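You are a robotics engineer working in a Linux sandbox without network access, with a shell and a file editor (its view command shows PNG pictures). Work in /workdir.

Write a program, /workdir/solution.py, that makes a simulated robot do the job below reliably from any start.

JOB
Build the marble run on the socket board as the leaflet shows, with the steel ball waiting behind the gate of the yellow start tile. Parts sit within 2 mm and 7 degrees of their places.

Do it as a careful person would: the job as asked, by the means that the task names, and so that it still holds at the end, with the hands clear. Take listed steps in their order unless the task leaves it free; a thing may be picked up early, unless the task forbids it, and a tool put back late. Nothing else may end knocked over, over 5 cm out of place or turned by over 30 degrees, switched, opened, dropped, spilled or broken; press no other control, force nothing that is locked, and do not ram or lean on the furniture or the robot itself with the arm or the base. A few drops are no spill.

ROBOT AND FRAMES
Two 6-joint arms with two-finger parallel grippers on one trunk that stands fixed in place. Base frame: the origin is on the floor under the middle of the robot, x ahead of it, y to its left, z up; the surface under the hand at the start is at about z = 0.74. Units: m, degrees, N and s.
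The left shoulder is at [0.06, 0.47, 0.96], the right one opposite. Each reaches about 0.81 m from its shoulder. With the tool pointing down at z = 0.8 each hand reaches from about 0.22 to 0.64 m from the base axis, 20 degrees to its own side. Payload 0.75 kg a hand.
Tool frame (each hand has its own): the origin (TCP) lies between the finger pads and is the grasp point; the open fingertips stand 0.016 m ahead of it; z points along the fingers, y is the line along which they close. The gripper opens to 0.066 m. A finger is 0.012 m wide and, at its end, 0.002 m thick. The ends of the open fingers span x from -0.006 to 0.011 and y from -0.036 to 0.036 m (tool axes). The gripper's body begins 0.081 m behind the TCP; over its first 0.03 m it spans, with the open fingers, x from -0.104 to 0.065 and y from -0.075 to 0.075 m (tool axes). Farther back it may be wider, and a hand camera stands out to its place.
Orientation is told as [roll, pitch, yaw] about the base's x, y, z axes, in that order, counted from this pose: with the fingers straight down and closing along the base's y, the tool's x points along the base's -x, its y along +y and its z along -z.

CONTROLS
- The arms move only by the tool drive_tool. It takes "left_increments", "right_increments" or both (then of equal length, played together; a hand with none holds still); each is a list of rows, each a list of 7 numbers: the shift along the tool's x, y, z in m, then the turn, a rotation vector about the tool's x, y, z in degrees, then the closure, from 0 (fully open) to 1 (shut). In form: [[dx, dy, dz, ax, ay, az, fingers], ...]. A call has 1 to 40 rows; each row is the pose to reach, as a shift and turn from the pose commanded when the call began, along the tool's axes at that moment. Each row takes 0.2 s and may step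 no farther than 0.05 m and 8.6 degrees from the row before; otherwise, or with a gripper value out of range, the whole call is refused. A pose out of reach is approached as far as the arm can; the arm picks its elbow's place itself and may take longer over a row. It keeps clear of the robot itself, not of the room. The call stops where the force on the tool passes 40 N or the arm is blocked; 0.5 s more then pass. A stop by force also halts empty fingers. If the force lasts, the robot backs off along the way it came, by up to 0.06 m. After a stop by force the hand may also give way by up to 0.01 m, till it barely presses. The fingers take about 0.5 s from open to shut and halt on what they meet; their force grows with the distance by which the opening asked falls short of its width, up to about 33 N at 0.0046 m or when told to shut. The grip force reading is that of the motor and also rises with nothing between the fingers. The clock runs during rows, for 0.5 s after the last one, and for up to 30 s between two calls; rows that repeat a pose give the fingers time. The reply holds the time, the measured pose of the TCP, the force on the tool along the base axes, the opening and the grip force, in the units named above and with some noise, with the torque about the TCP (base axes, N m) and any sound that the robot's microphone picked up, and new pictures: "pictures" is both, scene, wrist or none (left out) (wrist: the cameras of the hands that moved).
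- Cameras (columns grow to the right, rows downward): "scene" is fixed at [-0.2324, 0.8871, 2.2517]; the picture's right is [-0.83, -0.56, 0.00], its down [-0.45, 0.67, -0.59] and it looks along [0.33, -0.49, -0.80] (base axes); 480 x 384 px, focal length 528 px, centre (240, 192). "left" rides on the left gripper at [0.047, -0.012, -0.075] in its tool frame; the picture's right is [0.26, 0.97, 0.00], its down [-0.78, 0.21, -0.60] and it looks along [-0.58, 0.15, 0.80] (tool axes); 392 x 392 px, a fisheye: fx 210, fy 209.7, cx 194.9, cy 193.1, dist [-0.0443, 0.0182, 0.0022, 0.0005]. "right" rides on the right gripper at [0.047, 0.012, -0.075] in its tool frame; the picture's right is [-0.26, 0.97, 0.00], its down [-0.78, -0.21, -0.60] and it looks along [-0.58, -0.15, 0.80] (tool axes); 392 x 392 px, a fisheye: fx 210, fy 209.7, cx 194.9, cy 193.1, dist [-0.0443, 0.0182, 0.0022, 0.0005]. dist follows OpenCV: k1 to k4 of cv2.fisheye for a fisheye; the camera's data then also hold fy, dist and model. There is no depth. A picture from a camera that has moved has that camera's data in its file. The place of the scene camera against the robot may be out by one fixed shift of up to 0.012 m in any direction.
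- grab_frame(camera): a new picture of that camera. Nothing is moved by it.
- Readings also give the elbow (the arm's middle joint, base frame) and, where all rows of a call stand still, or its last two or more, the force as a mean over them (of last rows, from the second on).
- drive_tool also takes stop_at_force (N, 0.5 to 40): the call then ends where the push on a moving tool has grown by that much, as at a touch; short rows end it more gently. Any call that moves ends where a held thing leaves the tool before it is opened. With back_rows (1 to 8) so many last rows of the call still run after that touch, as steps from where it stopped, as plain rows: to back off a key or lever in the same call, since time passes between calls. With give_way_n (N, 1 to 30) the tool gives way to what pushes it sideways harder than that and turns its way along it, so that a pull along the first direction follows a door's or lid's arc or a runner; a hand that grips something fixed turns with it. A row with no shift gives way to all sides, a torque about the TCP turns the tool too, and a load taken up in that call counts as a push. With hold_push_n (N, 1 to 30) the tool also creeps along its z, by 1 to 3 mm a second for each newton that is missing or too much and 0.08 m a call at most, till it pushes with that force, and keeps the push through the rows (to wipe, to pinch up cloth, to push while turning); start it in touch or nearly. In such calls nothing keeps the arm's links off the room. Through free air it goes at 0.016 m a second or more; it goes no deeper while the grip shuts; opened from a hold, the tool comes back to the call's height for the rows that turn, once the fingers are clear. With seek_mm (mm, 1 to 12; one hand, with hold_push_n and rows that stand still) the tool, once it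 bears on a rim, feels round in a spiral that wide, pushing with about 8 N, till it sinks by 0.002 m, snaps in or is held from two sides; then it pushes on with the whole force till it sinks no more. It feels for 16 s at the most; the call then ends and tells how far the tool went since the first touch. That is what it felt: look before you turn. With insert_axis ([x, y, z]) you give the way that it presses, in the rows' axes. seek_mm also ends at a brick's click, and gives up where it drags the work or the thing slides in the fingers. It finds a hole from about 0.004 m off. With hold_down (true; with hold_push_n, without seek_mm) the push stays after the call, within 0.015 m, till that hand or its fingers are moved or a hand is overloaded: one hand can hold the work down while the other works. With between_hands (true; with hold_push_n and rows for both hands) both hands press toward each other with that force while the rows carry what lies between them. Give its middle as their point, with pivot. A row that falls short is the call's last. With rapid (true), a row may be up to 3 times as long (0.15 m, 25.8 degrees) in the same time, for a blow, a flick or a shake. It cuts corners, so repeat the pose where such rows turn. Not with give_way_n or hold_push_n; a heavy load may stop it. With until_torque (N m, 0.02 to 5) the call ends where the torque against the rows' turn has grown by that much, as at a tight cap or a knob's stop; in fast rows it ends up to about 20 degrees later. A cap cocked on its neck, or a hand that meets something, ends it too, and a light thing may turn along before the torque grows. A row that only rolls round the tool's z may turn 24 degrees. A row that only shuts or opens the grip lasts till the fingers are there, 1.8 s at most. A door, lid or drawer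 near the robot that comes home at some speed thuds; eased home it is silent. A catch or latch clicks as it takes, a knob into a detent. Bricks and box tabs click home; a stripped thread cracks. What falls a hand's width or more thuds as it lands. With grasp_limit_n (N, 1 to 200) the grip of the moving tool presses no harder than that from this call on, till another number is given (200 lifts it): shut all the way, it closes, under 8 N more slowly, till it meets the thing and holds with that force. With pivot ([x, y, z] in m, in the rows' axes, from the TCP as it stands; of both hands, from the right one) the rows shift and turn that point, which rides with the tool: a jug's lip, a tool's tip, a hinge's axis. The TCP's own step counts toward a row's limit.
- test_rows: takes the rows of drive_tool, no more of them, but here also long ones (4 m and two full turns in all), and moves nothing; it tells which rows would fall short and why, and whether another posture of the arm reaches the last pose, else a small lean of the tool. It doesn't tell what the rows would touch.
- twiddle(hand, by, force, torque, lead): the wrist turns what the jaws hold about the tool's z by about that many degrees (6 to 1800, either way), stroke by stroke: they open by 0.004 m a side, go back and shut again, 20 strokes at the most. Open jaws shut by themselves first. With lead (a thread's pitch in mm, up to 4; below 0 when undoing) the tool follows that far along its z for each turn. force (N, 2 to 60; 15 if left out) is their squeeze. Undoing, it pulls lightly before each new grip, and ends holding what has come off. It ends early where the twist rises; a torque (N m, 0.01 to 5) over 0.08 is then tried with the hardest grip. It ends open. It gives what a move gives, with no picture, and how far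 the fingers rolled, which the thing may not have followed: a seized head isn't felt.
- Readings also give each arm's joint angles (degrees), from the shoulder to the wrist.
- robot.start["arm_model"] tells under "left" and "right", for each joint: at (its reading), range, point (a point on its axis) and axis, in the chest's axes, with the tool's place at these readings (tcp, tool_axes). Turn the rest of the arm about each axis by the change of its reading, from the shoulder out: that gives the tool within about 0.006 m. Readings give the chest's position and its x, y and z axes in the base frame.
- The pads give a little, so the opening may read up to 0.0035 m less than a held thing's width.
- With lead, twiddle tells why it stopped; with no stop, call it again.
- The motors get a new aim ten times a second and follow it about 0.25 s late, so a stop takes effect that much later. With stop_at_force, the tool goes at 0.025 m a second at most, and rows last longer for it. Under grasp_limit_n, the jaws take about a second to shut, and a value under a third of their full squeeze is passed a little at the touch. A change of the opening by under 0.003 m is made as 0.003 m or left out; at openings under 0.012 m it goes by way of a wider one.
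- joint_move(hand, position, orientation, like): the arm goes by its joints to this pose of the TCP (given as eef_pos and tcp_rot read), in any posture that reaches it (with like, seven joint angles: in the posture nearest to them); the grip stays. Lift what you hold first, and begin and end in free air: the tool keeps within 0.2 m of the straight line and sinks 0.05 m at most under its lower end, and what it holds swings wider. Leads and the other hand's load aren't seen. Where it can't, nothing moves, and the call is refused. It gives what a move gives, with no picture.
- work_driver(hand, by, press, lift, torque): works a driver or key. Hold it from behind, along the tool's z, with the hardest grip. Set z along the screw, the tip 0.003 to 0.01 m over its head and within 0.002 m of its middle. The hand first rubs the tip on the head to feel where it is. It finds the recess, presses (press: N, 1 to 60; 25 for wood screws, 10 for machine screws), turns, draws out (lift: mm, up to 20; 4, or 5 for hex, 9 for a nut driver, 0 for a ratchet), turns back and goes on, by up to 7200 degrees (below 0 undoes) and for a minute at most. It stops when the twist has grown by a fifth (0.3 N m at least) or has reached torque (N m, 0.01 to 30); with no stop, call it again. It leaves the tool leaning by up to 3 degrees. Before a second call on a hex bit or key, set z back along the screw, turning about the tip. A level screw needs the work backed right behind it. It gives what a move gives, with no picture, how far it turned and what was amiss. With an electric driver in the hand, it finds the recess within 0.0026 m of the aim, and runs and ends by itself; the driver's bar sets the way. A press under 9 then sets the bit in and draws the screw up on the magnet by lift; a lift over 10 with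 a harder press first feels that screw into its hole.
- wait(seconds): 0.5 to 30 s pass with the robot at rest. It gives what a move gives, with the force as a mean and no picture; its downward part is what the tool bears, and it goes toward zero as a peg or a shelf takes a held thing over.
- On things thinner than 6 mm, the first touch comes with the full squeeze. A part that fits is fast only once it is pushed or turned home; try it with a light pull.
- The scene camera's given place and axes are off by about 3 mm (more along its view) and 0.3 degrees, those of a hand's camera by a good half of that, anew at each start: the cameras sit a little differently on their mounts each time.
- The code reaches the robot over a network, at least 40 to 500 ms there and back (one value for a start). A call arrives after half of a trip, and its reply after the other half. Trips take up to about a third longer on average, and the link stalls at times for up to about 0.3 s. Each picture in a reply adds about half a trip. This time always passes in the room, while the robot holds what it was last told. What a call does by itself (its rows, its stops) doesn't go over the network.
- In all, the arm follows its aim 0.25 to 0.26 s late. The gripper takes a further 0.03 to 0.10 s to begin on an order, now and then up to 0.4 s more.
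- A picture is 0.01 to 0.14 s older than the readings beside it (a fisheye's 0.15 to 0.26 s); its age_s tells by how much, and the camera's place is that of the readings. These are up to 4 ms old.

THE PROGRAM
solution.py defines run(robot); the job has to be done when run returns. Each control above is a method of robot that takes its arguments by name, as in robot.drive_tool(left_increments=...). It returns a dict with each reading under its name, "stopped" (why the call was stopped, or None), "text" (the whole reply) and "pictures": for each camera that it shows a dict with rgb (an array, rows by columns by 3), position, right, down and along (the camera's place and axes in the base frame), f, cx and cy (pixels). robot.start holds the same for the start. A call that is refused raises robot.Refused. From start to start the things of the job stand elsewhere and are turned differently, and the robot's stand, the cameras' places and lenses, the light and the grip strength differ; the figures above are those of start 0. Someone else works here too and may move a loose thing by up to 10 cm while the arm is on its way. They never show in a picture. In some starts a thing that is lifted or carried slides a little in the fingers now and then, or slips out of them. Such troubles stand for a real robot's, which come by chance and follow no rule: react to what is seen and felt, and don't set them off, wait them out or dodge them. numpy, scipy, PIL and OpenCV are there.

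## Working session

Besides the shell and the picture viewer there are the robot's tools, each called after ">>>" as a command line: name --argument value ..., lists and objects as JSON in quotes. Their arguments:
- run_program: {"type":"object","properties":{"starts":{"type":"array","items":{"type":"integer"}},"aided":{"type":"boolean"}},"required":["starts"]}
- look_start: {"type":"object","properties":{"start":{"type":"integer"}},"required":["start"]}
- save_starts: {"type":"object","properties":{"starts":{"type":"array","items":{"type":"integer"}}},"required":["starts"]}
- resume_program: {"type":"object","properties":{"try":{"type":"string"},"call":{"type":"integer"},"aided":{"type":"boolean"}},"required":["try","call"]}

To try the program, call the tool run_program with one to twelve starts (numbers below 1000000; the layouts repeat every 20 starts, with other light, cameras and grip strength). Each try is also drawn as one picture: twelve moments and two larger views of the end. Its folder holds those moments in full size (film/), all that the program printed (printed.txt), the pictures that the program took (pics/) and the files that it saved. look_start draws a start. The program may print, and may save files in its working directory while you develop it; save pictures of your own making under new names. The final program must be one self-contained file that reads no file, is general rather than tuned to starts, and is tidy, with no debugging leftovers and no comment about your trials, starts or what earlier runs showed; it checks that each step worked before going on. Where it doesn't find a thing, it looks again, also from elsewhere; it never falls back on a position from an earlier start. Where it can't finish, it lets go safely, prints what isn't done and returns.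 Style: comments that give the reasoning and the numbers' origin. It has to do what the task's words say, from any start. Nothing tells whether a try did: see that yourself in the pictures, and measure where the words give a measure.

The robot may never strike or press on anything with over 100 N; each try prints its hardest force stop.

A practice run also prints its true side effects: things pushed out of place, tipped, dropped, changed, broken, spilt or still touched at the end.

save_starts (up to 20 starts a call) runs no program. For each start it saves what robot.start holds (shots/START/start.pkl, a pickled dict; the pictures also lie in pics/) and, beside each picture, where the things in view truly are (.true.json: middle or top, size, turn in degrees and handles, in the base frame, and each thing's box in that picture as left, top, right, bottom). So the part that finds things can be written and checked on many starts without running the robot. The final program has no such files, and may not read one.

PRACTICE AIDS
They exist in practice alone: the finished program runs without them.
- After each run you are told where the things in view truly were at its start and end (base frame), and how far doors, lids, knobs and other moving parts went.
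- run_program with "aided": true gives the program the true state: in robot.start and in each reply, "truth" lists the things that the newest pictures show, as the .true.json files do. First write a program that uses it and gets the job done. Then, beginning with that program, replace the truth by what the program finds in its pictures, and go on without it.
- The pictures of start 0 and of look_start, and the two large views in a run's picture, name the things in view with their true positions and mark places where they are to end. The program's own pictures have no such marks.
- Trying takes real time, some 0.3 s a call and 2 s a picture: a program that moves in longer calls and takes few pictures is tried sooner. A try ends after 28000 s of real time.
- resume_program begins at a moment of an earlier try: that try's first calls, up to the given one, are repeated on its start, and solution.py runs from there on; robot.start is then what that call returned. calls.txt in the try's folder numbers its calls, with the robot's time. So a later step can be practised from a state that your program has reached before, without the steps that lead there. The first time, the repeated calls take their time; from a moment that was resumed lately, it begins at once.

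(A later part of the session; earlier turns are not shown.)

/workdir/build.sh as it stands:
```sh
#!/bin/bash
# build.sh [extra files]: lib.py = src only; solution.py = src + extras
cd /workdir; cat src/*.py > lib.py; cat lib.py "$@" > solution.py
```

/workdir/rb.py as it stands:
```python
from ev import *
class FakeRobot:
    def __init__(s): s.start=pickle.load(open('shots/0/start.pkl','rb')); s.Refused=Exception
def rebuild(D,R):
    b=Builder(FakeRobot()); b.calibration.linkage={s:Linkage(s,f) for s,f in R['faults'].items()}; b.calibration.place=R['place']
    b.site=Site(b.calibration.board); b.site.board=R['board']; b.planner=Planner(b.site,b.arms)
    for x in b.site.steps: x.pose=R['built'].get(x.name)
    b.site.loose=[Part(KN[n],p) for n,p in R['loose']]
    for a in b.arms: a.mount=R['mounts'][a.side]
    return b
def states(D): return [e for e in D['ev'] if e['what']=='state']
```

```bash
cd /workdir && cat src/55_site.py src/60_plan.py
```

```text
# --------------------------------------------------------------------------
# The run as the leaflet shows it, and what is known to stand where
# --------------------------------------------------------------------------

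TRAY_Z = TABLE_Z + 4 * MM

# The corners of the board in the ball's order: risers, tile, and the tile's turn that points its pockets along the run.
TOWERS = ((4, START, 60), (3, BEND, 180), (1, BEND, 120), (0, CATCH, -60))


class Step:
    """One part of the run: its kind, and the earlier steps that it rests on."""

    def __init__(self, name, kind, rests_on=(), nominal=None):
        self.name, self.kind, self.rests_on, self.nominal = name, kind, rests_on, nominal
        self.pose = None   # in the board's axes, once it has been seen in its place
        self.tries = 0     # parts that have been brought to its seat
        self.given_up = False

    def seat(self):
        """Where it belongs, in the board's axes, going by how the parts under it came to lie."""
        under = [step.pose for step in self.rests_on]
        if self.kind is BALL:
            return under[0] @ shift(-8.5 * MM, 0, 15.5 * MM)
        if isinstance(self.kind, Rail):
            # The rods' ends lie on the pockets' floors, 4.6 mm up and 26.7 mm from each tile's middle.
            ends = []
            for step, other in zip(self.rests_on, under[::-1]):
                pockets = [carry(step.pose @ turn("z", port * DEG), (26.7 * MM, 0, 4.6 * MM)) for port in step.kind.ports]
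                ends.append(min(pockets, key=lambda pocket: norm(pocket - other[:3, 3])))
            x, y, z = ends[1] - ends[0]
            return level(*np.mean(ends, 0), np.arctan2(y, x)) @ turn("y", -np.arctan2(z, np.hypot(x, y)))
        if not under:
            return self.nominal
        # Each socket has some play; aiming halfway back to the true line keeps a tower from drifting.
        return between(self.nominal, shift(z=STOREY) @ RISER.turned_like(under[0], self.nominal), 0.5)


def leaflet_steps(board):
    """Risers, tiles, rails, ball; within each the far ones first, so that the hand need not reach over them."""
    def remoteness(step):
        spot = carry(board, np.mean([s.nominal[:3, 3] for s in step.rests_on], 0) if step.nominal is None
                     else step.nominal[:3, 3])
        return -round(min(norm((spot - shoulder(side))[:2]) for side in SIDE), 3)

    risers, tiles = [], []
    for number, (corner, (count, kind, yaw)) in enumerate(zip(CORNERS, TOWERS), 1):
        under = ()
        for storey in range(count):
            risers.append(Step(f"riser {storey + 1} of tower {number}", RISER, under, level(*corner[:2], storey * STOREY)))
            under = (risers[-1],)
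        tiles.append(Step(f"the {kind.name} of tower {number}", kind, under, level(*corner[:2], count * STOREY, yaw * DEG)))
    rails = [Step(f"the rail from tower {k + 1} to {k + 2}", kind, tiles[k:k + 2])
             for k, kind in enumerate((SHORT_RAIL, LONG_RAIL, SHORT_RAIL))]
    ball = Step("the ball behind the gate", BALL, tiles[:1])
    return [step for group in (risers, tiles, rails) for step in sorted(group, key=remoteness)] + [ball]


class Part:
    """A part that is not built in."""

    def __init__(self, kind, pose):
        self.kind, self.pose = kind, pose
        self.held = self.taken_at = None   # in the fingers: its pose in the tool's axes, and where the tool took it


class Site:
    """The board, the run on it so far, and the loose parts."""

    def __init__(self, board):
        self.board = board
        self.steps = leaflet_steps(board)
        self.loose = []
        self.lost = []   # parts that were loose before a trouble and have not been seen again

    def built(self):
        return [step for step in self.steps if step.pose is not None]

    def next_step(self):
        """The first step that is neither built nor given up, and has something to rest on."""
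        return next((step for step in self.steps if step.pose is None and not step.given_up
                     and all(under.pose is not None for under in step.rests_on)), None)

    def carried_by(self, step):
        return [other for other in self.built() if step in other.rests_on]

    def is_covered(self, step):
        """Whether a part rests on a step, in its place or askew."""
        seat = self.board @ step.seat()
        lying = [part for part in self.loose if apart(part.pose, seat) < (part.kind.size + 30) * MM]
        return bool(self.carried_by(step) or isinstance(step.kind, Disc) and lying)

    def solids(self, but=None):
        """Everything but the board, less one part or step."""
        things = [(part.kind, part.pose) for part in self.loose if part is not but]
        things += [(step.kind, self.board @ step.pose) for step in self.built() if step is not but]
        return [solid for kind, pose in things for solid in kind.solids(pose)]

    def is_clear(self, points, beside, above, but=None, floor=TABLE_Z, leaflet=True):
        """For each set of points (sets, points, 3): whether all keep their distance from everything."""
        sockets = carry(self.board, SOCKETS)
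        x, y, z = np.moveaxis(points, -1, 0)
        z = z - above
        # The leaflet is about as wide as 0.5 m, stands 4 cm or more behind the board and leans back by 17 degrees.
        wall = sockets[:, 0].max() + BOARD_MARGIN + 0.04 + 0.3 * (z - TABLE_Z) if leaflet else np.inf
        ahead, aside = x - self.board[0, 3], y - self.board[1, 3]
        clear = (z > floor) & ((x < wall) | (np.abs(aside) > 0.26))
        # The basket, 0.09 m high, begins just beyond the far right corner of the tiles' tray.
        clear &= (z > TABLE_Z + 0.09) | (aside > beside - 0.45) | (ahead < 0.04 - beside)
        for middle, radius, _, high in [Solid(p[:2], BOARD_MARGIN, TABLE_Z, p[2]) for p in sockets] + self.solids(but):
            clear &= (z > high) | ((x - middle[0]) ** 2 + (y - middle[1]) ** 2 > (radius + beside) ** 2)
        return clear.all(1)

    def hand_is_clear(self, tools, gap, but=None, floor=TABLE_Z):
        """The fingertips may just touch what they stand over; the farther from them, the more room is kept."""
        points = hand_points(gap)
        room = ramp(PINCH[2, 3] - points[:, 2], 0, 60 * MM)
        return self.is_clear(carry(tools, points), (3 + 7 * room) * MM, (-0.7 + 9 * room) * MM, but, floor)

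    def track_board(self, shot, near=(0, 0, 0)):
        """Fit the board and its towers' tops to a picture, truest at a point of the board's axes.

        This follows the board as it gets nudged, and takes out what the calibration has left.
        """
        tops = [step for step in self.built() if isinstance(step.kind, Disc)
                and not any(isinstance(other.kind, Disc) for other in self.carried_by(step))]
        anchor = shift(*near)
        edges = joined([SOCKET_EDGES] + [step.kind.edges(eye_of(shot, self.board @ step.pose)).at(step.pose) for step in tops])
        edges = edges.at(inv(anchor))
        guess = self.board @ anchor
        fit = fit_edges(shot.behind(self.solids()), level(*guess[:3, 3], yaw_of(guess)),
                        edges[norm(edges.points, axis=1) < 0.17], slack(3, 0.7, 0.15, 0.7), (6, 4, 3, 2, 1.5))
        if fit.shown >= 20:
            if not fit.holds(0.55):
                raise Trouble("the board is not where it was")
            self.board = fit.pose @ inv(anchor)
        return fit

    def track_tile(self, shot, step, *slacks):
        """Note how a built tile has shifted and turned in its tower's play; False if the picture doesn't tell."""
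        fit = locate(shot.behind(self.solids(but=step)), step.kind, self.board @ step.pose, *slacks)
        if not fit.holds(0.82, 33):
            return False
        moved = inv(self.board @ step.pose) @ fit.pose
        step.pose = step.pose @ level(*moved[:2, 3], 0, yaw_of(moved))
        return True

    def track_seat(self, shot, step):
        """A step's seat as a picture shows it."""
        self.track_board(shot, step.seat()[:3, 3])
        for under in step.rests_on:
            if isinstance(under.kind, Tile):
                self.track_tile(shot, under, slack(0.15, 0.1, 0.1, 0.5), slack(1, 0.1, 0.1, 2.5))
        return self.board @ step.seat()

    def is_over_board(self, pose):
        return norm(carry(self.board, SOCKETS)[:, :2] - pose[:2, 3], axis=1).min() < BOARD_MARGIN

    def scan(self, shot, kinds):
        """Add the loose parts of these kinds that a picture from high up shows."""
        for kind in kinds:
            if self.missing(kind) > 0:
                for guess in itertools.islice(spot(shot.behind(self.solids()), kind, TABLE_Z + kind.laid_out), 15):
                    pose = self.identify(shot, kind, guess) if self.missing(kind) > 0 else None
                    if pose is not None:
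                        self.loose.append(Part(kind, pose))
                        self.lost = [part for part in self.lost
                                     if part.kind is not kind or self.missing(kind) > 0 and apart(part.pose, pose) > 0.02]

    def identify(self, shot, kind, guess):
        """The pose of a part that isn't known yet, near a guess; None if there is no such part."""
        on_board = shot.along_sight(guess, BOARD_Z - PEG / 2 + kind.stands)
        if self.is_over_board(on_board):
            guess = on_board
        if any(norm(guess[:2, 3] - solid.middle) < solid.radius + 9 * MM for solid in self.solids()):
            return None
        yaw = 60 if isinstance(kind, Disc) else 2
        whole = len(kind.edges(eye_of(shot, guess)).points)
        for loose in slack(3, 3, 1.5, yaw), slack(4, 6, 10, yaw):
            fit = locate(shot.behind(self.solids()), kind, guess, loose)
            # On the tray, half of the long rail is much like a short one, and a rail's plate like the ball.
            distinct = stands_out(shot, kind, fit.pose) > kind.distinct[guess is on_board]
            if distinct and fit.holds(kind.sure, (kind.sure - 0.1) * whole):
                # Taken to lie too high, it costs a second look; too low, the hand would run into it.
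                return shot.along_sight(fit.pose, max(fit.pose[2, 3], guess[2, 3] - 2 * MM))
        return None

    def missing(self, kind):
        """How many more parts of a kind the run needs than are known."""
        needed = sum(step.kind is kind and step.pose is None for step in self.steps)
        return needed - sum(part.kind is kind for part in self.loose)


# --------------------------------------------------------------------------
# Choosing a part, an arm and a grip
# --------------------------------------------------------------------------

HOVER = 22 * MM      # the hand looks from this far over where it grips
RELAY_COST = 5.0     # as bad as holding a part with the tool tilted by 40 degrees, twice

# One carry: goal is where the part is to lie, and final tells its seat from a place in between.
Leg = namedtuple("Leg", "cost part arm grip goal final")


class Planner:
    """Neither arm reaches everything, so a part may have to be put down for the other arm, or for another grip."""

    def __init__(self, site, arms):
        self.site, self.arms = site, arms

    def costs(self, arm, kind, pose, but=None):
        """The cost of each of a kind's grips on a part at this pose."""
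        tools = pose @ kind.grips
        cost = np.maximum(arm.strain(tools), arm.strain(shift(z=HOVER) @ tools)) + kind.awkwardness / 2
        able = np.isfinite(cost)
        if able.any():
            # A rail on the table is so low that the fingertips have to feel for the table.
            floor = min(pose[2, 3] - kind.stands, TRAY_Z) - 1.5 * MM
            # What seems sunk into the board is seen too low.
            sunk = max(0, self.site.board[2, 3] + kind.stands - kind.sinks - pose[2, 3]) * self.site.is_over_board(pose)
            cost[able] += np.where(self.site.hand_is_clear(shift(z=sunk) @ tools[able], kind.opening, but, floor), 0, np.inf)
        return cost

    def view(self, kind, pose, tried=()):
        """An arm and a pose of its open tool from which a part is seen well, unlike those tried.

        It is over one of the part's grips, leaning back toward the arm where the reach ends.
        """
        options = []
        for arm, lean in itertools.product(self.arms, range(0, 41, 8)):
            spot = level(*pose[:3, 3], bearing(arm.side, pose[:3, 3]))
            tools = spot @ turn("y", -lean * DEG) @ shift(z=HOVER + lean * MM / 4) @ inv(spot) @ pose @ kind.grips
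            costs = arm.strain(tools) + kind.awkwardness / 2 + (lean / 20) ** 2
            for view in tried:
                costs = costs + 20 * ramp(angle_between(view, tools), 30 * DEG, 0)
            able = np.flatnonzero(np.isfinite(costs))
            able = able[self.site.hand_is_clear(tools[able], FULL_GAP)]
            options += [(costs[k], arm, tools[k]) for k in able]
        if not options:
            raise Trouble(f"no arm can look at the {kind.name}")
        return min(options, key=lambda option: option[0])[1:]

    def grip_in_place(self, step):
        """The arm and the grip that suit a built part best."""
        pose = self.site.board @ step.pose
        costs = np.array([self.costs(arm, step.kind, pose, step) for arm in self.arms])
        arm, grip = np.unravel_index(np.argmin(costs), costs.shape)
        if not np.isfinite(costs.min()):
            raise Trouble(f"no arm can get at {step.name}")
        return self.arms[arm], step.kind.grips[grip]

    def relay_places(self, kind, but):
        """Free places on the table in front of the board; for the ball, which would roll away there, free sockets."""
        site = self.site
        if kind is BALL:
            spots = carry(site.board, SOCKETS - (0, 0, PEG))
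        else:
            toward_robot = -np.sign(site.board[0, 1])
            spots = carry(site.board, [(x, toward_robot * (ROW + BOARD_MARGIN + 0.055), -BOARD_HEIGHT)
                                       for x in (-0.08, 0, 0.08)])
        size = kind.size * MM + 15 * MM
        for x, y, z in spots:
            if all(norm((x, y) - solid.middle) > solid.radius + size for solid in site.solids(but)):
                for yaw in np.arange(0, 360, 30) * DEG:
                    place = level(x, y, z + kind.stands, yaw)
                    if kind is BALL or site.is_clear(carry(place, kind.hull)[None], 5 * MM, 0, but, floor=-np.inf)[0]:
                        yield place

    def best_leg(self, parts, seat):
        """The cheapest first carry that brings one of the parts toward a seat."""
        kind = parts[0].kind
        but = parts[0] if len(parts) == 1 else None
        goals, extras = zip(*[(seat @ way, extra) for way, extra in kind.seatings()])
        # At the seat, where half a millimetre counts, an awkward posture weighs twice.
        at_goal = {arm: 2 * np.array([self.costs(arm, kind, shift(z=kind.drop) @ goal, but) + extra
                                      for goal, extra in zip(goals, extras)]) for arm in self.arms}
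        # A small cost for turning the hand keeps the choice from wavering between two looks.
        at_part = {(part, arm): self.costs(arm, kind, part.pose, part) + 0.3 * angle_between(arm.tool, part.pose @ kind.grips)
                   for part in parts for arm in self.arms}

        def legs(places, at_place, final, onward=0.0):
            for (part, arm), first in at_part.items():
                total = first + at_place[arm] + onward
                place, grip = np.unravel_index(np.argmin(total), total.shape)
                yield Leg(total[place, grip], part, arm, kind.grips[grip], places[place], final)

        options = list(legs(goals, at_goal, True))
        places = list(self.relay_places(kind, but)) if min(leg.cost for leg in options) > RELAY_COST else []
        if places:
            lying = {arm: np.array([self.costs(arm, kind, place, but) for place in places]) for arm in self.arms}
            onward = np.min([(lying[arm] + at_goal[arm].min(0)).min(1) for arm in self.arms], 0)
            if kind is BALL:
                # It is let go a little over the socket, and how it is turned there doesn't matter.
                lying = {arm: np.array([self.costs(arm, kind, shift(z=PEG) @ place, but) for place in places])
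                         for arm in self.arms}
            options += legs(places, lying, False, RELAY_COST + onward[:, None])
        best = min(options, key=lambda leg: leg.cost)
        if not np.isfinite(best.cost):
            raise Trouble(f"no arm can take the {kind.name} to its place")
        return best
```

```bash
cd /workdir && cat dev.py a1.py t31.py t39.py
```

```text
# ---- development harness
import pickle, time, traceback, base64, zlib
LOG=[]; SHOTS=[]; TAG=['','']; EV=[]; ROB=[None]; RESUME=[None]; ONLY=['']; LOOPS=[0]
class Done(Exception): pass
ARMED=[]; DROP=[]
np.set_printoptions(precision=1,suppress=True,linewidth=200)
def st(M): s=to_step(M); return np.r_[s[:3]/MM,s[3:]/DEG]
class Logged:
    def __init__(s,r): s.r=r; s.start=r.start; s.Refused=r.Refused; s.clock=0; s.n=0
    def __getattr__(s,name):
        def f(**k):
            cut=False
            if name=='drive_tool' and ARMED:
                (key,rows),=k.items(); share,closure=ARMED.pop(); i=int(share*(len(rows)-1)); cut=True
                k={key:[r[:6]+[closure if j>=i else r[6]] for j,r in enumerate((rows+rows[-1:]*3)[:i+3][:40])]}
            o=getattr(s.r,name)(**k); s.n+=1
            if cut: o['stopped']='test drop at %s'%o[key[:-11]+'_eef_pos']
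            s.n+=0; s.clock=o.get('clock',s.clock)
            LOG.append((s.n,name,tuple(TAG),k,{a:b for a,b in o.items() if a not in('pictures',) and (a!='text' or o.get('stopped'))}))
            return o
        return f
def ev(what,**k): EV.append(dict(what=what,n=ROB[0].n,clock=ROB[0].clock,step=TAG[0],phase=TAG[1],shot=len(SHOTS)-1,**k))
_look=Arm.look
def look(self):
    shot=_look(self); p=self.picture
    SHOTS.append(dict(n=self.robot.n,tag=tuple(TAG),side=self.side,q=self.q.copy(),gap=self.gap,tool=self.tool,mount=self.mount,
        pic={k:v for k,v in p.items() if k!='rgb'},png=cv2.imencode('.png',np.asarray(p['rgb']))[1].tobytes()))
    return shot
Arm.look=look
_locate=locate
def locate(shot,kind,guess,*a,**k):
    f=_locate(shot,kind,guess,*a,**k); ev('locate',kind=kind.name,guess=guess,args=a,kw=k,fit=tuple(f),blocks=[tuple(b) for b in shot.blocks]); return f
def _wrap(cls,name,phase=False,rec=None):
    g=getattr(cls,name)
    def f(*a,**k):
        old=TAG[1]
        if phase: TAG[1]=name
        if name=='carry' and ONLY[0] and not any(p in a[1].name for p in ONLY[0].split('|')): raise Done()
        if name=='carry': TAG[0]=a[1].name; ev('state',**_full(a[0]))
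        if name=='straighten': TAG[0]='str'+a[1].name[-1]
        if name=='inspect' and TAG[0][:3]=='str': TAG[0]='final'
        if name=='recover': TAG[0]='recover%d'%ROB[0].n
        n0=ROB[0].n
        try:
            r=g(*a,**k)
            if rec: ev(name,n0=n0,**rec(r,*a,**k))
            return r
        except Trouble as t:
            if not hasattr(t,'seen'): t.seen=1; ev('trouble',text=str(t))
            raise
        finally: TAG[1]=old
    setattr(cls,name,f)
def _state(s): return dict(board=s.board.copy(),built={x.name:x.pose for x in s.built()},loose=[(p.kind.name,p.pose.copy()) for p in s.loose])
def _full(b): return dict(_state(b.site),faults={s:l.faults for s,l in b.calibration.linkage.items()},place=b.calibration.place,
    mounts={a.side:a.mount for a in b.arms},closure={a.side:a.closure for a in b.arms},busy=[a.side for a in b.busy],tries={x.name:x.tries for x in b.site.steps})
_wrap(Builder,'carry')
_carry=Builder.carry
def carry_again(b,step):
    _carry(b,step)
    if step.pose is not None and LOOPS[0]>0:
        LOOPS[0]-=1; b.site.loose.append(Part(step.kind,b.site.board@step.pose)); step.pose=None
Builder.carry=carry_again
_travel=Builder.travel
def travel(b,arm,goal):
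    if b.load and DROP and TAG[1] in('insert','put_down'):
        share=DROP.pop(0)
        if share is not None: ARMED.append((share,max(0,1-(b.load.kind.width+12*MM)/FULL_GAP)))
    _travel(b,arm,goal)
Builder.travel=travel
SPOIL=[]
_let_go=Builder.let_go
def let_go(b,arm):
    if TAG[1]=='insert' and SPOIL:
        d=SPOIL.pop(0); arm.move(shift(z=6*MM)@arm.tool,speed=0.03); arm.move(shift(*np.array(d)*MM)@shift(z=-3*MM)@arm.tool,speed=0.03)
    _let_go(b,arm)
Builder.let_go=let_go
for _n in ('calibrate','put_down','recover','insert','examine','free_hands','find_board','inspect','straighten'): _wrap(Builder,_n,True)
_wrap(Builder,'find',True)
_wrap(Site,'scan',True,lambda r,s,shot,kinds:_state(s))
_wrap(Site,'track_seat',True,lambda r,s,shot,step:dict(seat=r))
_wrap(Site,'track_tile',False,lambda r,s,shot,step,*a:dict(ok=r,name=step.name,twist=yaw_of(inv(step.nominal)@step.pose)/DEG))
_wrap(Builder,'approach',True,lambda r,*a:dict(cost=r.cost,side=r.arm.side,grip=r.grip,goal=r.goal,final=r.final,pose=r.part.pose))
_wrap(Builder,'pick',True,lambda r,b,leg:dict(held=leg.part.held,grip=leg.grip,gap=leg.arm.gap))
_wrap(Builder,'range_ball',False,lambda r,b,arm,shot,ball:dict(pose=ball.pose))
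def _miss(r,b,arm,step):
    if r is None: return dict(ok=False,miss=np.full(6,np.nan),name=step.name)
    r=r.pose
    return dict(ok=step.pose is not None,name=step.name,miss=st(inv(step.kind.turned_like(b.site.board@step.seat(),r))@r))
_wrap(Builder,'check',True,_miss)
_wrap(Site,'track_board',rec=lambda r,s,shot,near=None,**k:dict(fit=tuple(r),near=near,**_state(s)))
_wrap(Arm,'line_up',rec=lambda r,arm,held,goal,*a,**k:dict(ok=r,miss=st(inv(goal)@arm.tool@held)))
_wrap(Arm,'lower',rec=lambda r,arm,d,**k:dict(depth=d,tool=arm.tool))
_wrap(Arm,'set_gap',rec=lambda r,arm,g:dict(asked=g,gap=arm.gap,tool=arm.tool))
_wrap(Builder,'finish',rec=lambda r,b:_state(b.site) if b.site else {})
_prepare=Builder.prepare
def prepare(b):
    if RESUME[0] is None: return _prepare(b)
    R=pickle.loads(zlib.decompress(base64.b64decode(RESUME[0]))); kinds={k.name:k for k in KINDS}; N=np.array
    b.calibration.linkage={s:Linkage(s,N(f)) for s,f in R['faults'].items()}; b.calibration.place=N(R['place'])
    b.site=Site(b.calibration.board); b.site.board=N(R['board']); b.planner=Planner(b.site,b.arms)
    for x in b.site.steps:
        if x.name in R['built']: x.pose=N(R['built'][x.name])
        x.tries=R['tries'].get(x.name,int(x.name in R['built']))
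    b.site.loose=[Part(kinds[n],N(p)) for n,p in R['loose']]; b.busy=[a for a in b.arms if a.side in R['busy']]
    ROB[0].n=R['n']
    for a in b.arms: a.mount=N(R['mounts'][a.side]); a.closure=R['closure'][a.side]; a.swing(a.q)
Builder.prepare=prepare
_run=run
def run(robot):
    ROB[0]=Logged(robot)
    try: _run(ROB[0])
    except Done: pass
    except Exception: traceback.print_exc()
    finally:
        pickle.dump(dict(log=LOG,shots=SHOTS,ev=EV),open('log.pkl','wb')); print('clock %.0f calls %d shots %d'%(ROB[0].clock,ROB[0].n,len(SHOTS)))
from ev import *
D=load(sys.argv[1]); ks=[int(k) for k in sys.argv[2].split(',')]
S=int(sys.argv[3]) if len(sys.argv)>3 else 3; crop=int(sys.argv[4]) if len(sys.argv)>4 else 100; over=int(sys.argv[5]) if len(sys.argv)>5 else 1
ims=[]
for k in ks:
    im=show(D,k,S,crop or None,over=bool(over)); cv2.putText(im,str(k),(5,20),0,0.7,(255,0,0),2); ims.append(im)
mont(ims,int(sys.argv[6]) if len(sys.argv)>6 else 3,'v/a.png')
from rb import *
D=load(sys.argv[1]); a,b=int(sys.argv[2]),int(sys.argv[3])
for k in range(a,b):
    S=D['shots'][k]; t=S['tool']
    print(k,S['n'],S['tag'],S['side'],f1(t[:3,3]*1e3),'tilt %.0f'%np.degrees(np.arccos(-t[2,2])),' | '.join('%s %d/%d @%s'%(e['kind'][:10],e['fit'][2],e['fit'][3],f1(e['fit'][0][:3,3]*1e3)) for e in D['ev'] if e['shot']==k and e['what']=='locate')[:400])
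# t39.py RUN:k,RUN:k : rail fits, matched points green, unmatched red
from ev import *
def marks(D,k,S=4):
    s=mk(D['shots'][k]); e=[e for e in D['ev'] if e['shot']==k and e['what']=='locate' and 'rail' in e['kind']][-1]
    kind=KN[e['kind']]; P=e['fit'][0]; sh=s.behind(e['blocks']); sb=sh.blurred(kind.blur*s.focal[0]/norm(eye_of(s,P)))
    E=kind.edges(eye_of(s,P)); E=E[sh.shows(carry(P,E.points))]
    f,n,h,_=nearest_steps(sb,E.at(P),1.5); pts=carry(P,E.points); miss=((f-s.pixels(pts))*n).sum(1); ok=(abs(miss)<0.8)&(h>3)
    px=s.pixels(pts); x0,y0=np.clip(px.min(0)-12,0,391).astype(int); x1,y1=np.clip(px.max(0)+12,0,391).astype(int)
    a=draw(s,[],S)[y0*S:y1*S,x0*S:x1*S]; b=draw(s,[(pts[ok],(0,255,0)),(pts[~ok],(255,0,0))],S)[y0*S:y1*S,x0*S:x1*S]
    print(k,e['phase'],e['fit'][2:],ok.sum()); return [a,b]
ims=[]
for w in sys.argv[1].split(','):
    r,k=w.split(':'); ims+=marks(load(r),int(k))
H=max(i.shape[0] for i in ims)
from PIL import Image
Image.fromarray(np.concatenate([np.pad(i,((0,H-i.shape[0]),(0,4),(0,0))) for i in ims],1)).save('v/a.png')
```

```bash
cd /workdir && export OMP_NUM_THREADS=1 OPENBLAS_NUM_THREADS=1 && ./build.sh dev.py && cat runs/030_start149/printed.txt && timeout 200 python3 t31.py 030_start149 0 60 | cut -c1-260
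```

```text
Trouble: the right arm was stopped: test drop at [0.5082, -0.0391, 0.8201]
Trouble: the long track rail is no longer where it was seen
Trouble: the long track rail is no longer where it was seen
the rail from tower 2 to 3: it lies askew
Trouble: the long track rail is no longer where it was seen
Trouble: the long track rail is no longer where it was seen
Trouble: the left arm was stopped: test drop at [0.4595, 0.0892, 0.8348]
the rail from tower 1 to 2: it lies askew
Trouble: the short track rail is no longer where it was seen
the rail from tower 1 to 2: it lies askew
Trouble: the fingers missed the short track rail
the rail from tower 1 to 2: it lies askew
Trouble: the short track rail is no longer where it was seen
the rail from tower 1 to 2: it lies askew
Trouble: the short track rail is no longer where it was seen
the rail from tower 1 to 2: it lies askew
Trouble: the fingers missed the short track rail
the rail from tower 1 to 2: it lies askew
Trouble: the fingers missed the short track rail
the rail from tower 1 to 2: it lies askew
Trouble: the short track rail is no longer where it was seen
the rail from tower 1 to 2: it lies askew
Trouble: the short track rail is no longer where it was seen
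the rail from tower 1 to 2: it lies askew
Trouble: the short track rail is no longer where it was seen
Trouble: no arm can take the short track rail to its place
the rail from tower 2 to 3: it lies askew
Trouble: the fingers missed the steel ball
the rail from tower 1 to 2: it lies askew
Not done: the rail from tower 2 to 3; the rail from tower 1 to 2
clock 3026 calls 1472 shots 339
0 334 ('the rail from tower 2 to 3', 'approach') right [510.5 -353.8 786.9] tilt 11 long track 98/104 @[510.1 -348.3 754.2]
1 339 ('the rail from tower 2 to 3', 'pick') right [510.6 -353.2 786.6] tilt 10 long track 76/92 @[510.4 -347.9 776.9]
2 347 ('recover342', 'find_board') right [420.9 -79.1 951.7] tilt 21 
3 349 ('recover342', 'check') right [511.2 -40.4 811.7] tilt 29 white bend 70/70 @[508.8 58.3 786.4] | white bend 85/85 @[512.0 -122.6 767.0] | long track 33/64 @[511.6 -30.3 783.6]
4 351 ('recover342', 'check') right [507.8 -34.1 818.1] tilt 21 white bend 92/95 @[508.6 58.2 786.0] | white bend 16/16 @[511.8 -122.3 766.5] | long track 27/64 @[510.4 -32.4 783.3]
5 356 ('recover342', 'check') left [504.4 -6.8 812.2] tilt 34 white bend 73/79 @[508.3 58.6 787.3] | white bend 87/87 @[511.7 -122.2 767.2] | long track 34/64 @[510.1 -31.5 784.4]
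6 361 ('recover342', 'check') right [407.2 -187.7 799.4] tilt 0 orange cat 77/80 @[408.2 -183.4 756.7]
7 366 ('recover342', 'check') left [407.3 116.3 838.7] tilt 0 yellow sta 83/86 @[404.3 117.4 796.6]
8 371 ('recover342', 'check') right [511.0 -119.2 806.5] tilt 5 white bend 71/71 @[511.5 -122.7 767.0]
9 376 ('recover342', 'check') left [503.7 59.2 829.9] tilt 13 white bend 79/81 @[508.0 58.8 787.4]
10 381 ('the rail from tower 2 to 3', 'find') right [328.5 -363.6 906.5] tilt 10 long track 66/104 @[469.9 -366.5 746.6] | long track 69/104 @[466.5 -367.7 750.4] | long track 62/96 @[466.8 -431.4 750.5] | long track 66/98 @[469.8 -431.6 747.1] | long track 64
11 383 ('the rail from tower 2 to 3', 'find') right [506.1 -363.1 905.8] tilt 10 long track 58/79 @[464.0 -329.8 751.7] | long track 63/78 @[463.7 -329.5 755.1] | short trac 69/76 @[463.5 -297.4 754.8]
12 385 ('the rail from tower 2 to 3', 'find') right [407.1 -364.0 905.6] tilt 10 
13 387 ('the rail from tower 2 to 3', 'find') right [508.4 -348.2 907.4] tilt 10 
14 389 ('the rail from tower 2 to 3', 'find') right [479.4 -60.4 906.7] tilt 10 
15 391 ('the rail from tower 2 to 3', 'find') right [489.4 -300.3 904.7] tilt 10 
16 393 ('the rail from tower 2 to 3', 'find') right [489.6 -101.7 908.6] tilt 10 
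17 395 ('the rail from tower 2 to 3', 'find') right [539.7 -134.8 908.3] tilt 10 
18 397 ('the rail from tower 2 to 3', 'find') right [390.4 -300.1 904.9] tilt 10 
19 401 ('the rail from tower 2 to 3', 'find') left [490.5 100.1 906.6] tilt 10 long track 56/102 @[629.5 86.4 751.6] | long track 58/104 @[628.6 92.0 756.6] | long track 45/72 @[631.2 109.9 748.8] | long track 51/104 @[636.9 113.5 756.6] | long track 55/102 @[
20 405 ('the rail from tower 2 to 3', 'find') right [388.9 -101.2 907.0] tilt 10 
21 407 ('the rail from tower 2 to 3', 'find') right [489.9 -499.6 905.0] tilt 10 long track 56/104 @[641.0 -491.0 755.0] | long track 55/104 @[641.3 -491.0 754.5] | long track 40/72 @[636.3 -499.0 754.0] | long track 47/72 @[635.7 -499.4 744.6] | long track 36
22 411 ('the rail from tower 2 to 3', 'find') left [540.7 135.5 905.7] tilt 10 long track 45/62 @[627.5 87.0 760.5] | long track 46/62 @[625.4 87.5 763.9] | long track 44/104 @[703.1 115.9 754.0] | long track 43/104 @[702.9 115.8 746.8]
23 415 ('the rail from tower 2 to 3', 'find') right [588.1 -500.4 906.3] tilt 10 long track 50/72 @[742.0 -499.2 752.3] | long track 41/72 @[736.7 -499.2 753.7] | long track 47/104 @[594.8 -491.1 751.8] | long track 48/72 @[598.6 -499.5 749.1] | long track 54/
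24 419 ('the rail from tower 2 to 3', 'find') left [389.9 100.8 906.0] tilt 10 
25 423 ('the rail from tower 2 to 3', 'find') right [389.0 -499.3 905.8] tilt 10 
26 425 ('the rail from tower 2 to 3', 'find') right [289.1 -300.7 904.4] tilt 10 
27 427 ('the rail from tower 2 to 3', 'find') right [289.3 -100.5 906.6] tilt 10 long track 36/99 @[377.0 -102.7 757.9] | long track 35/72 @[370.5 -109.4 757.3] | long track 6/9 @[427.0 -22.8 755.7] | long track 14/23 @[430.3 -24.8 757.4] | long track 39/80 @[
28 431 ('the rail from tower 2 to 3', 'find') left [290.4 100.4 906.2] tilt 10 long track 39/84 @[426.2 24.0 757.9] | long track 19/32 @[427.5 16.2 754.8]
29 435 ('the rail from tower 2 to 3', 'find') right [290.1 -499.7 905.4] tilt 10 
30 439 ('the rail from tower 2 to 3', 'find') left [489.0 301.7 906.0] tilt 10 long track 55/104 @[494.4 396.2 757.4] | long track 50/72 @[492.6 397.0 760.7] | long track 53/104 @[440.9 401.2 755.6] | long track 56/104 @[439.9 406.7 745.6] | long track 44/72 @
31 441 ('the rail from tower 2 to 3', 'find') left [390.8 300.7 904.8] tilt 10 long track 41/68 @[337.0 398.1 753.6] | long track 53/68 @[341.7 397.3 759.8] | long track 52/104 @[547.1 335.4 759.7] | long track 58/104 @[545.3 338.3 761.3] | long track 40/70 @[
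32 443 ('the rail from tower 2 to 3', 'find') left [291.6 299.3 905.8] tilt 10 long track 51/104 @[296.2 404.9 753.2] | long track 43/61 @[308.4 401.2 751.1]
33 445 ('the rail from tower 2 to 3', 'find') left [489.4 499.6 905.9] tilt 10 long track 49/104 @[641.9 573.8 749.2] | long track 57/104 @[646.0 575.3 747.0] | long track 49/72 @[517.0 573.6 755.0] | long track 51/104 @[517.9 575.0 745.0] | long track 51/104 
34 447 ('the rail from tower 2 to 3', 'find') left [588.6 500.5 907.0] tilt 10 long track 56/104 @[746.1 574.3 749.6] | long track 56/104 @[747.9 578.3 739.7] | long track 41/72 @[537.8 575.9 750.7] | long track 34/68 @[535.0 575.4 751.7] | long track 54/104 @
35 449 ('the rail from tower 2 to 3', 'find') left [389.9 500.4 904.5] tilt 10 long track 53/104 @[512.5 574.5 748.0] | long track 59/104 @[517.4 576.9 744.1] | long track 44/72 @[549.9 574.9 752.9] | long track 57/104 @[547.8 576.7 743.8] | long track 53/104 
36 451 ('the rail from tower 2 to 3', 'find') left [290.5 501.0 904.6] tilt 10 
37 455 ('the rail from tower 2 to 3', 'approach') right [509.9 -342.3 786.7] tilt 17 long track 16/72 @[505.9 -346.3 758.5]
38 460 ('recover455', 'find_board') right [420.2 -82.0 948.7] tilt 21 
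39 462 ('recover455', 'check') right [509.7 -40.2 808.8] tilt 29 white bend 67/68 @[508.4 58.6 785.8] | white bend 84/84 @[511.9 -122.7 766.7] | long track 38/68 @[513.8 -30.0 785.4]
40 464 ('recover455', 'check') right [507.2 -33.9 818.9] tilt 21 white bend 93/95 @[508.8 58.4 786.6] | white bend 16/16 @[512.2 -122.6 767.2] | long track 34/68 @[508.7 -32.5 784.5]
41 469 ('recover455', 'check') left [505.1 -6.0 815.5] tilt 34 white bend 73/75 @[508.2 58.5 787.0] | white bend 91/91 @[511.6 -122.5 766.9] | long track 50/100 @[509.7 -35.1 786.2]
42 474 ('recover455', 'check') right [407.3 -186.9 799.4] tilt 0 orange cat 78/80 @[408.0 -183.2 756.6]
43 479 ('recover455', 'check') left [407.4 115.7 838.7] tilt 0 yellow sta 81/85 @[404.1 117.2 796.8]
44 484 ('recover455', 'check') right [511.8 -119.4 809.1] tilt 5 white bend 70/71 @[511.5 -122.6 767.8]
45 489 ('recover455', 'check') left [504.1 59.9 831.2] tilt 13 white bend 81/81 @[508.2 58.8 787.6]
46 494 ('the rail from tower 2 to 3', 'find') right [328.7 -363.4 906.6] tilt 10 long track 70/104 @[469.0 -366.9 747.5] | long track 66/104 @[467.9 -367.3 748.7] | long track 50/89 @[465.5 -431.4 751.8] | long track 48/84 @[463.4 -431.1 754.1] | long track 64
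47 496 ('the rail from tower 2 to 3', 'find') right [506.5 -362.3 906.5] tilt 10 long track 64/94 @[463.8 -330.5 756.7] | long track 61/104 @[464.0 -329.7 754.7] | long track 71/104 @[464.0 -267.4 754.8] | long track 72/102 @[462.8 -268.5 763.5] | short trac 6
48 498 ('the rail from tower 2 to 3', 'find') right [409.4 -363.3 905.1] tilt 10 
49 500 ('the rail from tower 2 to 3', 'find') right [509.5 -348.3 907.6] tilt 10 
50 502 ('the rail from tower 2 to 3', 'find') right [481.2 -59.9 907.9] tilt 10 
51 504 ('the rail from tower 2 to 3', 'find') right [490.1 -297.9 904.6] tilt 10 
52 506 ('the rail from tower 2 to 3', 'find') right [489.3 -99.3 906.9] tilt 10 
53 508 ('the rail from tower 2 to 3', 'find') right [539.9 -134.2 907.3] tilt 10 
54 510 ('the rail from tower 2 to 3', 'find') right [389.4 -298.9 904.2] tilt 10 
55 514 ('the rail from tower 2 to 3', 'find') left [490.3 101.0 907.0] tilt 10 long track 55/102 @[623.1 88.0 759.0] | long track 51/104 @[628.0 93.5 758.1] | long track 58/104 @[623.6 92.8 757.2] | long track 53/102 @[624.0 88.0 758.3] | long track 49/104 @[6
56 518 ('the rail from tower 2 to 3', 'find') right [390.1 -100.2 906.2] tilt 10 
57 520 ('the rail from tower 2 to 3', 'find') right [490.2 -499.7 905.8] tilt 10 long track 51/104 @[647.0 -492.1 752.8] | long track 43/72 @[647.7 -499.9 749.6] | long track 42/104 @[636.4 -506.7 758.8] | long track 44/104 @[637.6 -506.7 758.7]
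58 524 ('the rail from tower 2 to 3', 'find') left [540.7 134.5 906.6] tilt 10 long track 42/62 @[630.6 85.2 755.1] | long track 40/62 @[631.0 85.4 754.8] | long track 46/96 @[648.3 84.1 753.4] | long track 40/68 @[649.5 90.2 761.4]
59 528 ('the rail from tower 2 to 3', 'find') right [588.2 -500.0 906.2] tilt 10 long track 42/72 @[740.5 -499.2 752.3] | long track 48/72 @[738.8 -499.2 747.3] | long track 49/104 @[594.7 -491.3 753.5] | long track 49/72 @[596.4 -498.9 755.5] | long track 53/
```

```bash
cd /workdir && export OMP_NUM_THREADS=1 OPENBLAS_NUM_THREADS=1 && timeout 200 python3 a1.py 030_start149 3,4,5,75,80,117 2 130 0 3 && echo ok
```

```text
ok
```

View /workdir/v/a.png

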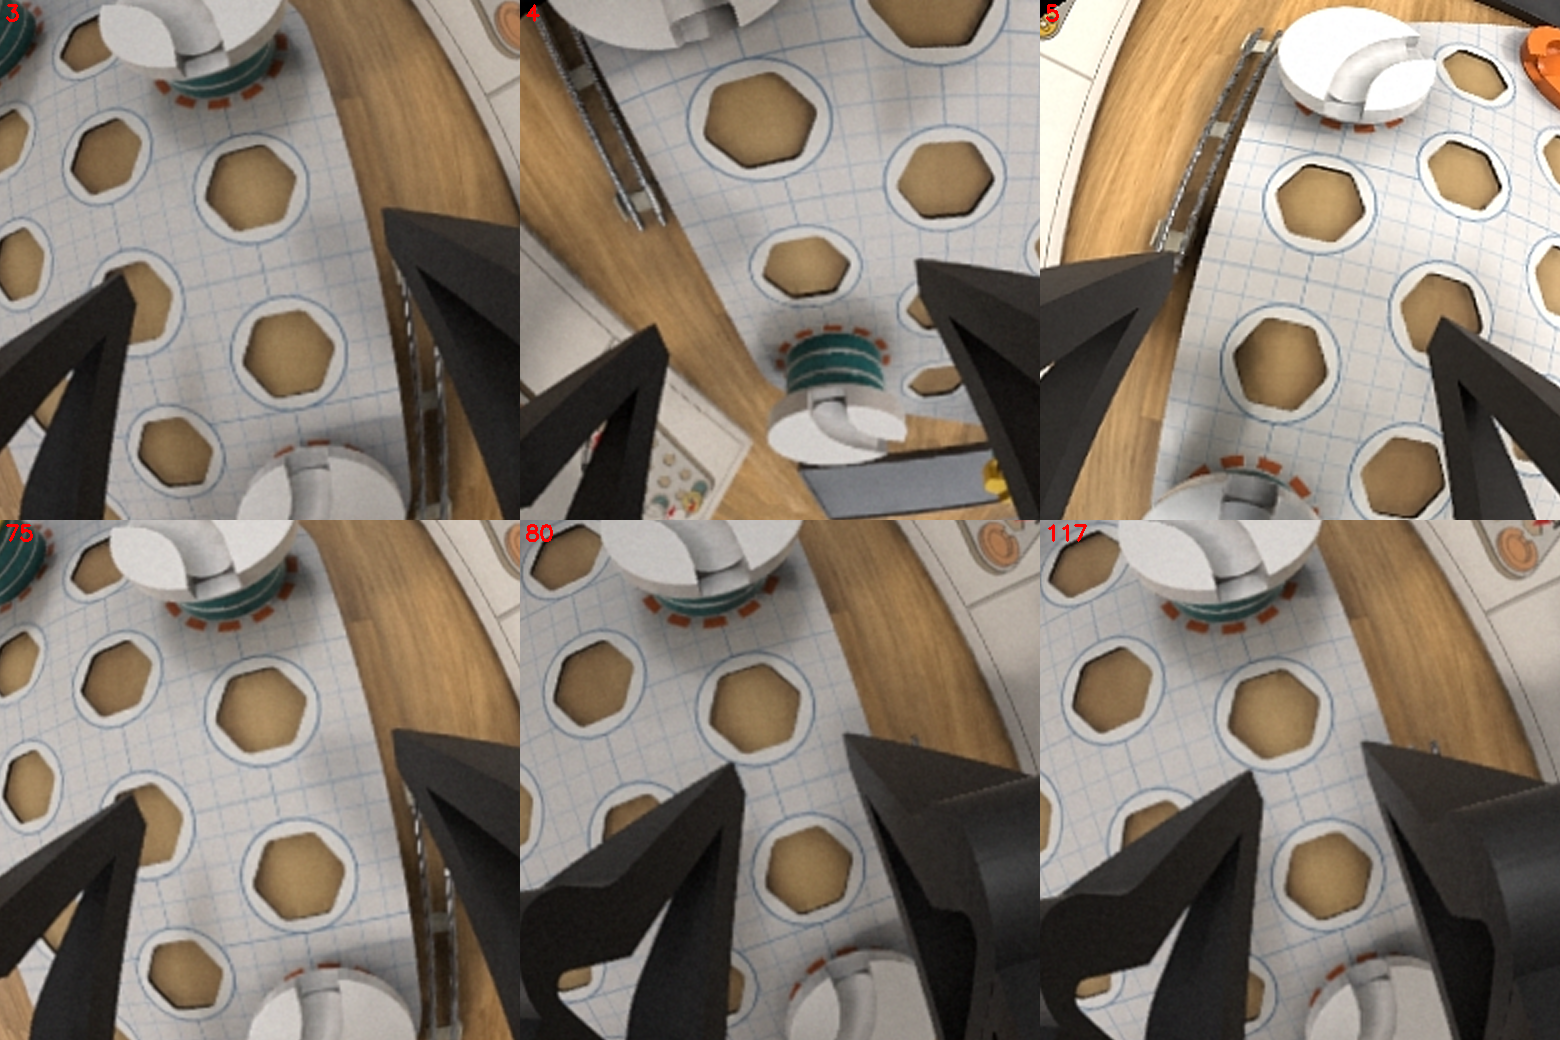

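```bash
cd /workdir && export OMP_NUM_THREADS=1 OPENBLAS_NUM_THREADS=1 && timeout 200 python3 t31.py 030_start149 125 175 | cut -c1-250; timeout 200 python3 a1.py 030_start149 14,16,17,134,135,136 2 130 0 3 && echo ok
```

```text
125 746 ('recover712', 'check') left [504.4 60.0 832.3] tilt 13 white bend 79/79 @[507.9 59.0 787.4]
126 751 ('the rail from tower 1 to 2', 'find') right [327.3 -362.6 906.1] tilt 10 long track 62/104 @[470.1 -365.6 746.5] | long track 62/104 @[467.6 -368.1 749.5] | long track 69/104 @[457.5 -368.1 760.7] | long track 70/104 @[464.1 -375.8 753.3] | 
127 753 ('the rail from tower 1 to 2', 'find') right [506.7 -362.7 906.2] tilt 10 long track 71/104 @[464.2 -267.5 753.1] | long track 72/104 @[463.0 -268.5 763.5] | long track 57/78 @[463.8 -330.0 753.0] | long track 72/99 @[463.2 -330.9 761.3] | sh
128 755 ('the rail from tower 1 to 2', 'find') right [408.0 -363.9 904.1] tilt 10 
129 757 ('the rail from tower 1 to 2', 'approach') right [463.7 -300.0 789.4] tilt 1 short trac 70/76 @[464.1 -296.3 754.9]
130 762 ('the rail from tower 1 to 2', 'pick') right [463.3 -299.9 788.5] tilt 5 short trac 55/62 @[464.5 -296.5 777.2]
131 764 ('the rail from tower 1 to 2', 'put_down') right [314.5 -39.3 775.1] tilt 1 short trac 54/62 @[312.7 -36.2 764.2]
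132 773 ('the rail from tower 1 to 2', 'approach') left [314.0 -37.1 777.8] tilt 6 short trac 66/76 @[312.1 -36.0 743.4]
133 780 ('the rail from tower 1 to 2', 'pick') left [313.4 -38.5 778.4] tilt 6 short trac 49/63 @[311.7 -35.8 764.6]
134 788 ('recover783', 'find_board') left [422.0 80.3 952.3] tilt 21 
135 790 ('recover783', 'check') left [460.0 85.8 831.9] tilt 3 yellow sta 64/65 @[405.0 117.2 797.0] | white bend 83/88 @[508.9 58.9 787.1] | short trac 22/33 @[455.4 88.0 798.8]
136 792 ('recover783', 'check') left [450.0 91.3 828.8] tilt 23 yellow sta 89/93 @[404.4 117.1 796.5] | white bend 71/71 @[508.4 58.9 786.6] | short trac 27/65 @[455.4 89.7 795.6]
137 794 ('recover783', 'check') left [450.8 94.4 834.2] tilt 27 yellow sta 62/65 @[404.6 117.3 796.8] | white bend 84/93 @[508.6 58.8 786.9] | short trac 34/63 @[457.8 87.3 799.6]
138 799 ('recover783', 'check') right [510.4 -40.1 811.6] tilt 29 white bend 70/71 @[508.5 58.3 786.0] | white bend 85/85 @[512.0 -122.8 766.8] | long track 34/62 @[507.9 -29.1 780.7]
139 801 ('recover783', 'check') right [507.7 -33.5 820.1] tilt 21 white bend 93/95 @[508.9 58.3 786.6] | white bend 15/15 @[512.2 -122.7 767.2] | long track 32/66 @[510.9 -32.0 784.0]
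140 806 ('recover783', 'check') left [504.2 -6.2 812.9] tilt 34 white bend 71/77 @[508.3 58.5 787.1] | white bend 87/87 @[511.5 -122.5 767.0] | long track 52/100 @[509.6 -35.4 785.4]
141 811 ('recover783', 'check') right [406.9 -187.3 800.0] tilt 0 orange cat 79/80 @[407.9 -183.0 756.7]
142 813 ('recover783', 'check') right [511.5 -118.9 810.0] tilt 5 white bend 70/71 @[511.6 -122.2 767.6]
143 816 ('the rail from tower 1 to 2', 'find') right [327.9 -362.4 904.6] tilt 10 long track 55/86 @[463.7 -431.3 754.0] | long track 58/82 @[453.7 -430.2 764.8] | long track 55/104 @[463.8 -371.9 753.3] | long track 54/104 @[469.5 -375.6 747.7] | sh
144 818 ('the rail from tower 1 to 2', 'find') right [507.4 -362.8 905.6] tilt 10 
145 820 ('the rail from tower 1 to 2', 'find') right [407.1 -361.3 904.8] tilt 10 
146 824 ('the rail from tower 1 to 2', 'approach') left [458.4 85.6 834.0] tilt 1 short trac 28/63 @[452.3 85.0 800.5]
147 829 ('recover824', 'find_board') left [421.7 80.5 952.2] tilt 21 
148 831 ('recover824', 'check') left [459.6 86.6 829.0] tilt 3 yellow sta 63/64 @[404.5 117.3 796.5] | white bend 85/90 @[508.5 58.7 786.7] | short trac 28/40 @[454.5 89.0 802.4]
149 833 ('recover824', 'check') left [448.8 92.6 827.2] tilt 25 yellow sta 86/91 @[404.2 117.0 796.6] | white bend 73/74 @[508.3 58.8 786.8] | short trac 22/36 @[453.0 92.6 800.7]
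150 835 ('recover824', 'check') left [449.7 96.4 832.5] tilt 27 yellow sta 64/67 @[404.6 117.5 796.7] | white bend 79/93 @[508.7 59.2 786.8] | short trac 34/58 @[457.5 87.8 799.3]
151 840 ('recover824', 'check') right [509.3 -39.3 810.9] tilt 29 white bend 72/72 @[508.5 58.4 786.0] | white bend 84/84 @[511.9 -122.6 766.8] | long track 38/62 @[507.9 -29.0 780.3]
152 842 ('recover824', 'check') right [506.7 -33.5 819.3] tilt 21 white bend 93/95 @[508.9 58.3 786.7] | white bend 17/17 @[512.0 -122.2 767.2] | long track 24/64 @[511.0 -31.3 780.3]
153 847 ('recover824', 'check') left [505.1 -6.3 813.8] tilt 34 white bend 71/77 @[508.2 58.4 787.0] | white bend 91/91 @[511.4 -122.4 766.9] | long track 45/96 @[509.5 -32.0 782.8]
154 852 ('recover824', 'check') right [407.9 -187.4 799.0] tilt 0 orange cat 79/80 @[408.1 -183.4 756.6]
155 854 ('recover824', 'check') right [512.0 -120.2 809.9] tilt 5 white bend 70/71 @[511.6 -122.6 767.7]
156 857 ('the rail from tower 1 to 2', 'find') right [328.5 -362.5 904.5] tilt 10 long track 54/84 @[460.4 -431.1 757.4] | long track 55/89 @[469.8 -438.8 747.1] | long track 47/104 @[463.3 -372.1 753.8] | long track 51/104 @[463.7 -376.7 754.4] | sh
157 859 ('the rail from tower 1 to 2', 'find') right [507.1 -362.5 905.8] tilt 10 
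158 861 ('the rail from tower 1 to 2', 'find') right [408.0 -362.9 904.9] tilt 10 
159 865 ('the rail from tower 1 to 2', 'approach') left [457.9 86.4 835.6] tilt 4 short trac 31/44 @[454.4 89.7 804.8]
160 874 ('recover869', 'find_board') left [421.5 80.2 951.9] tilt 21 
161 876 ('recover869', 'check') left [459.3 85.4 828.2] tilt 3 yellow sta 64/65 @[404.7 117.3 796.5] | white bend 82/87 @[508.7 58.8 786.8] | short trac 22/33 @[455.1 88.4 798.9]
162 878 ('recover869', 'check') left [448.3 92.6 827.0] tilt 23 yellow sta 86/91 @[404.5 117.0 796.6] | white bend 72/72 @[508.5 58.8 786.9] | short trac 35/76 @[463.6 85.9 805.3]
163 880 ('recover869', 'check') left [450.1 95.3 832.6] tilt 27 yellow sta 63/65 @[404.7 117.3 796.6] | white bend 84/93 @[508.6 58.8 787.0] | short trac 24/34 @[456.8 86.3 796.7]
164 885 ('recover869', 'check') right [510.2 -40.6 811.5] tilt 29 white bend 71/71 @[508.3 58.1 785.9] | white bend 85/85 @[511.7 -122.9 766.8] | long track 33/64 @[511.1 -30.7 780.7]
165 887 ('recover869', 'check') right [507.3 -34.5 818.6] tilt 21 white bend 93/95 @[508.8 58.3 786.6] | white bend 17/17 @[511.9 -122.5 767.1] | long track 29/66 @[510.5 -35.4 788.2]
166 892 ('recover869', 'check') left [505.5 -5.7 812.7] tilt 34 white bend 72/78 @[508.1 58.6 787.1] | white bend 86/86 @[511.4 -122.2 766.9] | long track 48/100 @[508.0 -34.9 785.8]
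167 897 ('recover869', 'check') right [406.8 -187.3 799.2] tilt 0 orange cat 77/80 @[408.1 -183.2 756.5]
168 899 ('recover869', 'check') right [511.7 -119.2 808.8] tilt 5 white bend 70/71 @[511.6 -122.5 767.5]
169 902 ('the rail from tower 1 to 2', 'find') right [328.1 -363.2 905.4] tilt 10 long track 52/88 @[463.1 -431.5 754.8] | long track 52/87 @[461.4 -431.2 756.7] | long track 44/104 @[463.0 -371.6 753.8] | long track 54/104 @[466.8 -377.6 750.3] | sh
170 904 ('the rail from tower 1 to 2', 'find') right [507.3 -362.5 906.1] tilt 10 
171 906 ('the rail from tower 1 to 2', 'find') right [408.9 -363.3 904.0] tilt 10 
172 910 ('the rail from tower 1 to 2', 'approach') left [460.2 84.2 829.4] tilt 3 short trac 29/44 @[452.8 87.4 808.3]
173 912 ('the rail from tower 1 to 2', 'approach') left [445.9 87.7 841.3] tilt 22 short trac 22/44 @[452.4 87.1 808.1]
174 917 ('recover912', 'find_board') left [420.9 79.9 952.1] tilt 21 
ok
```

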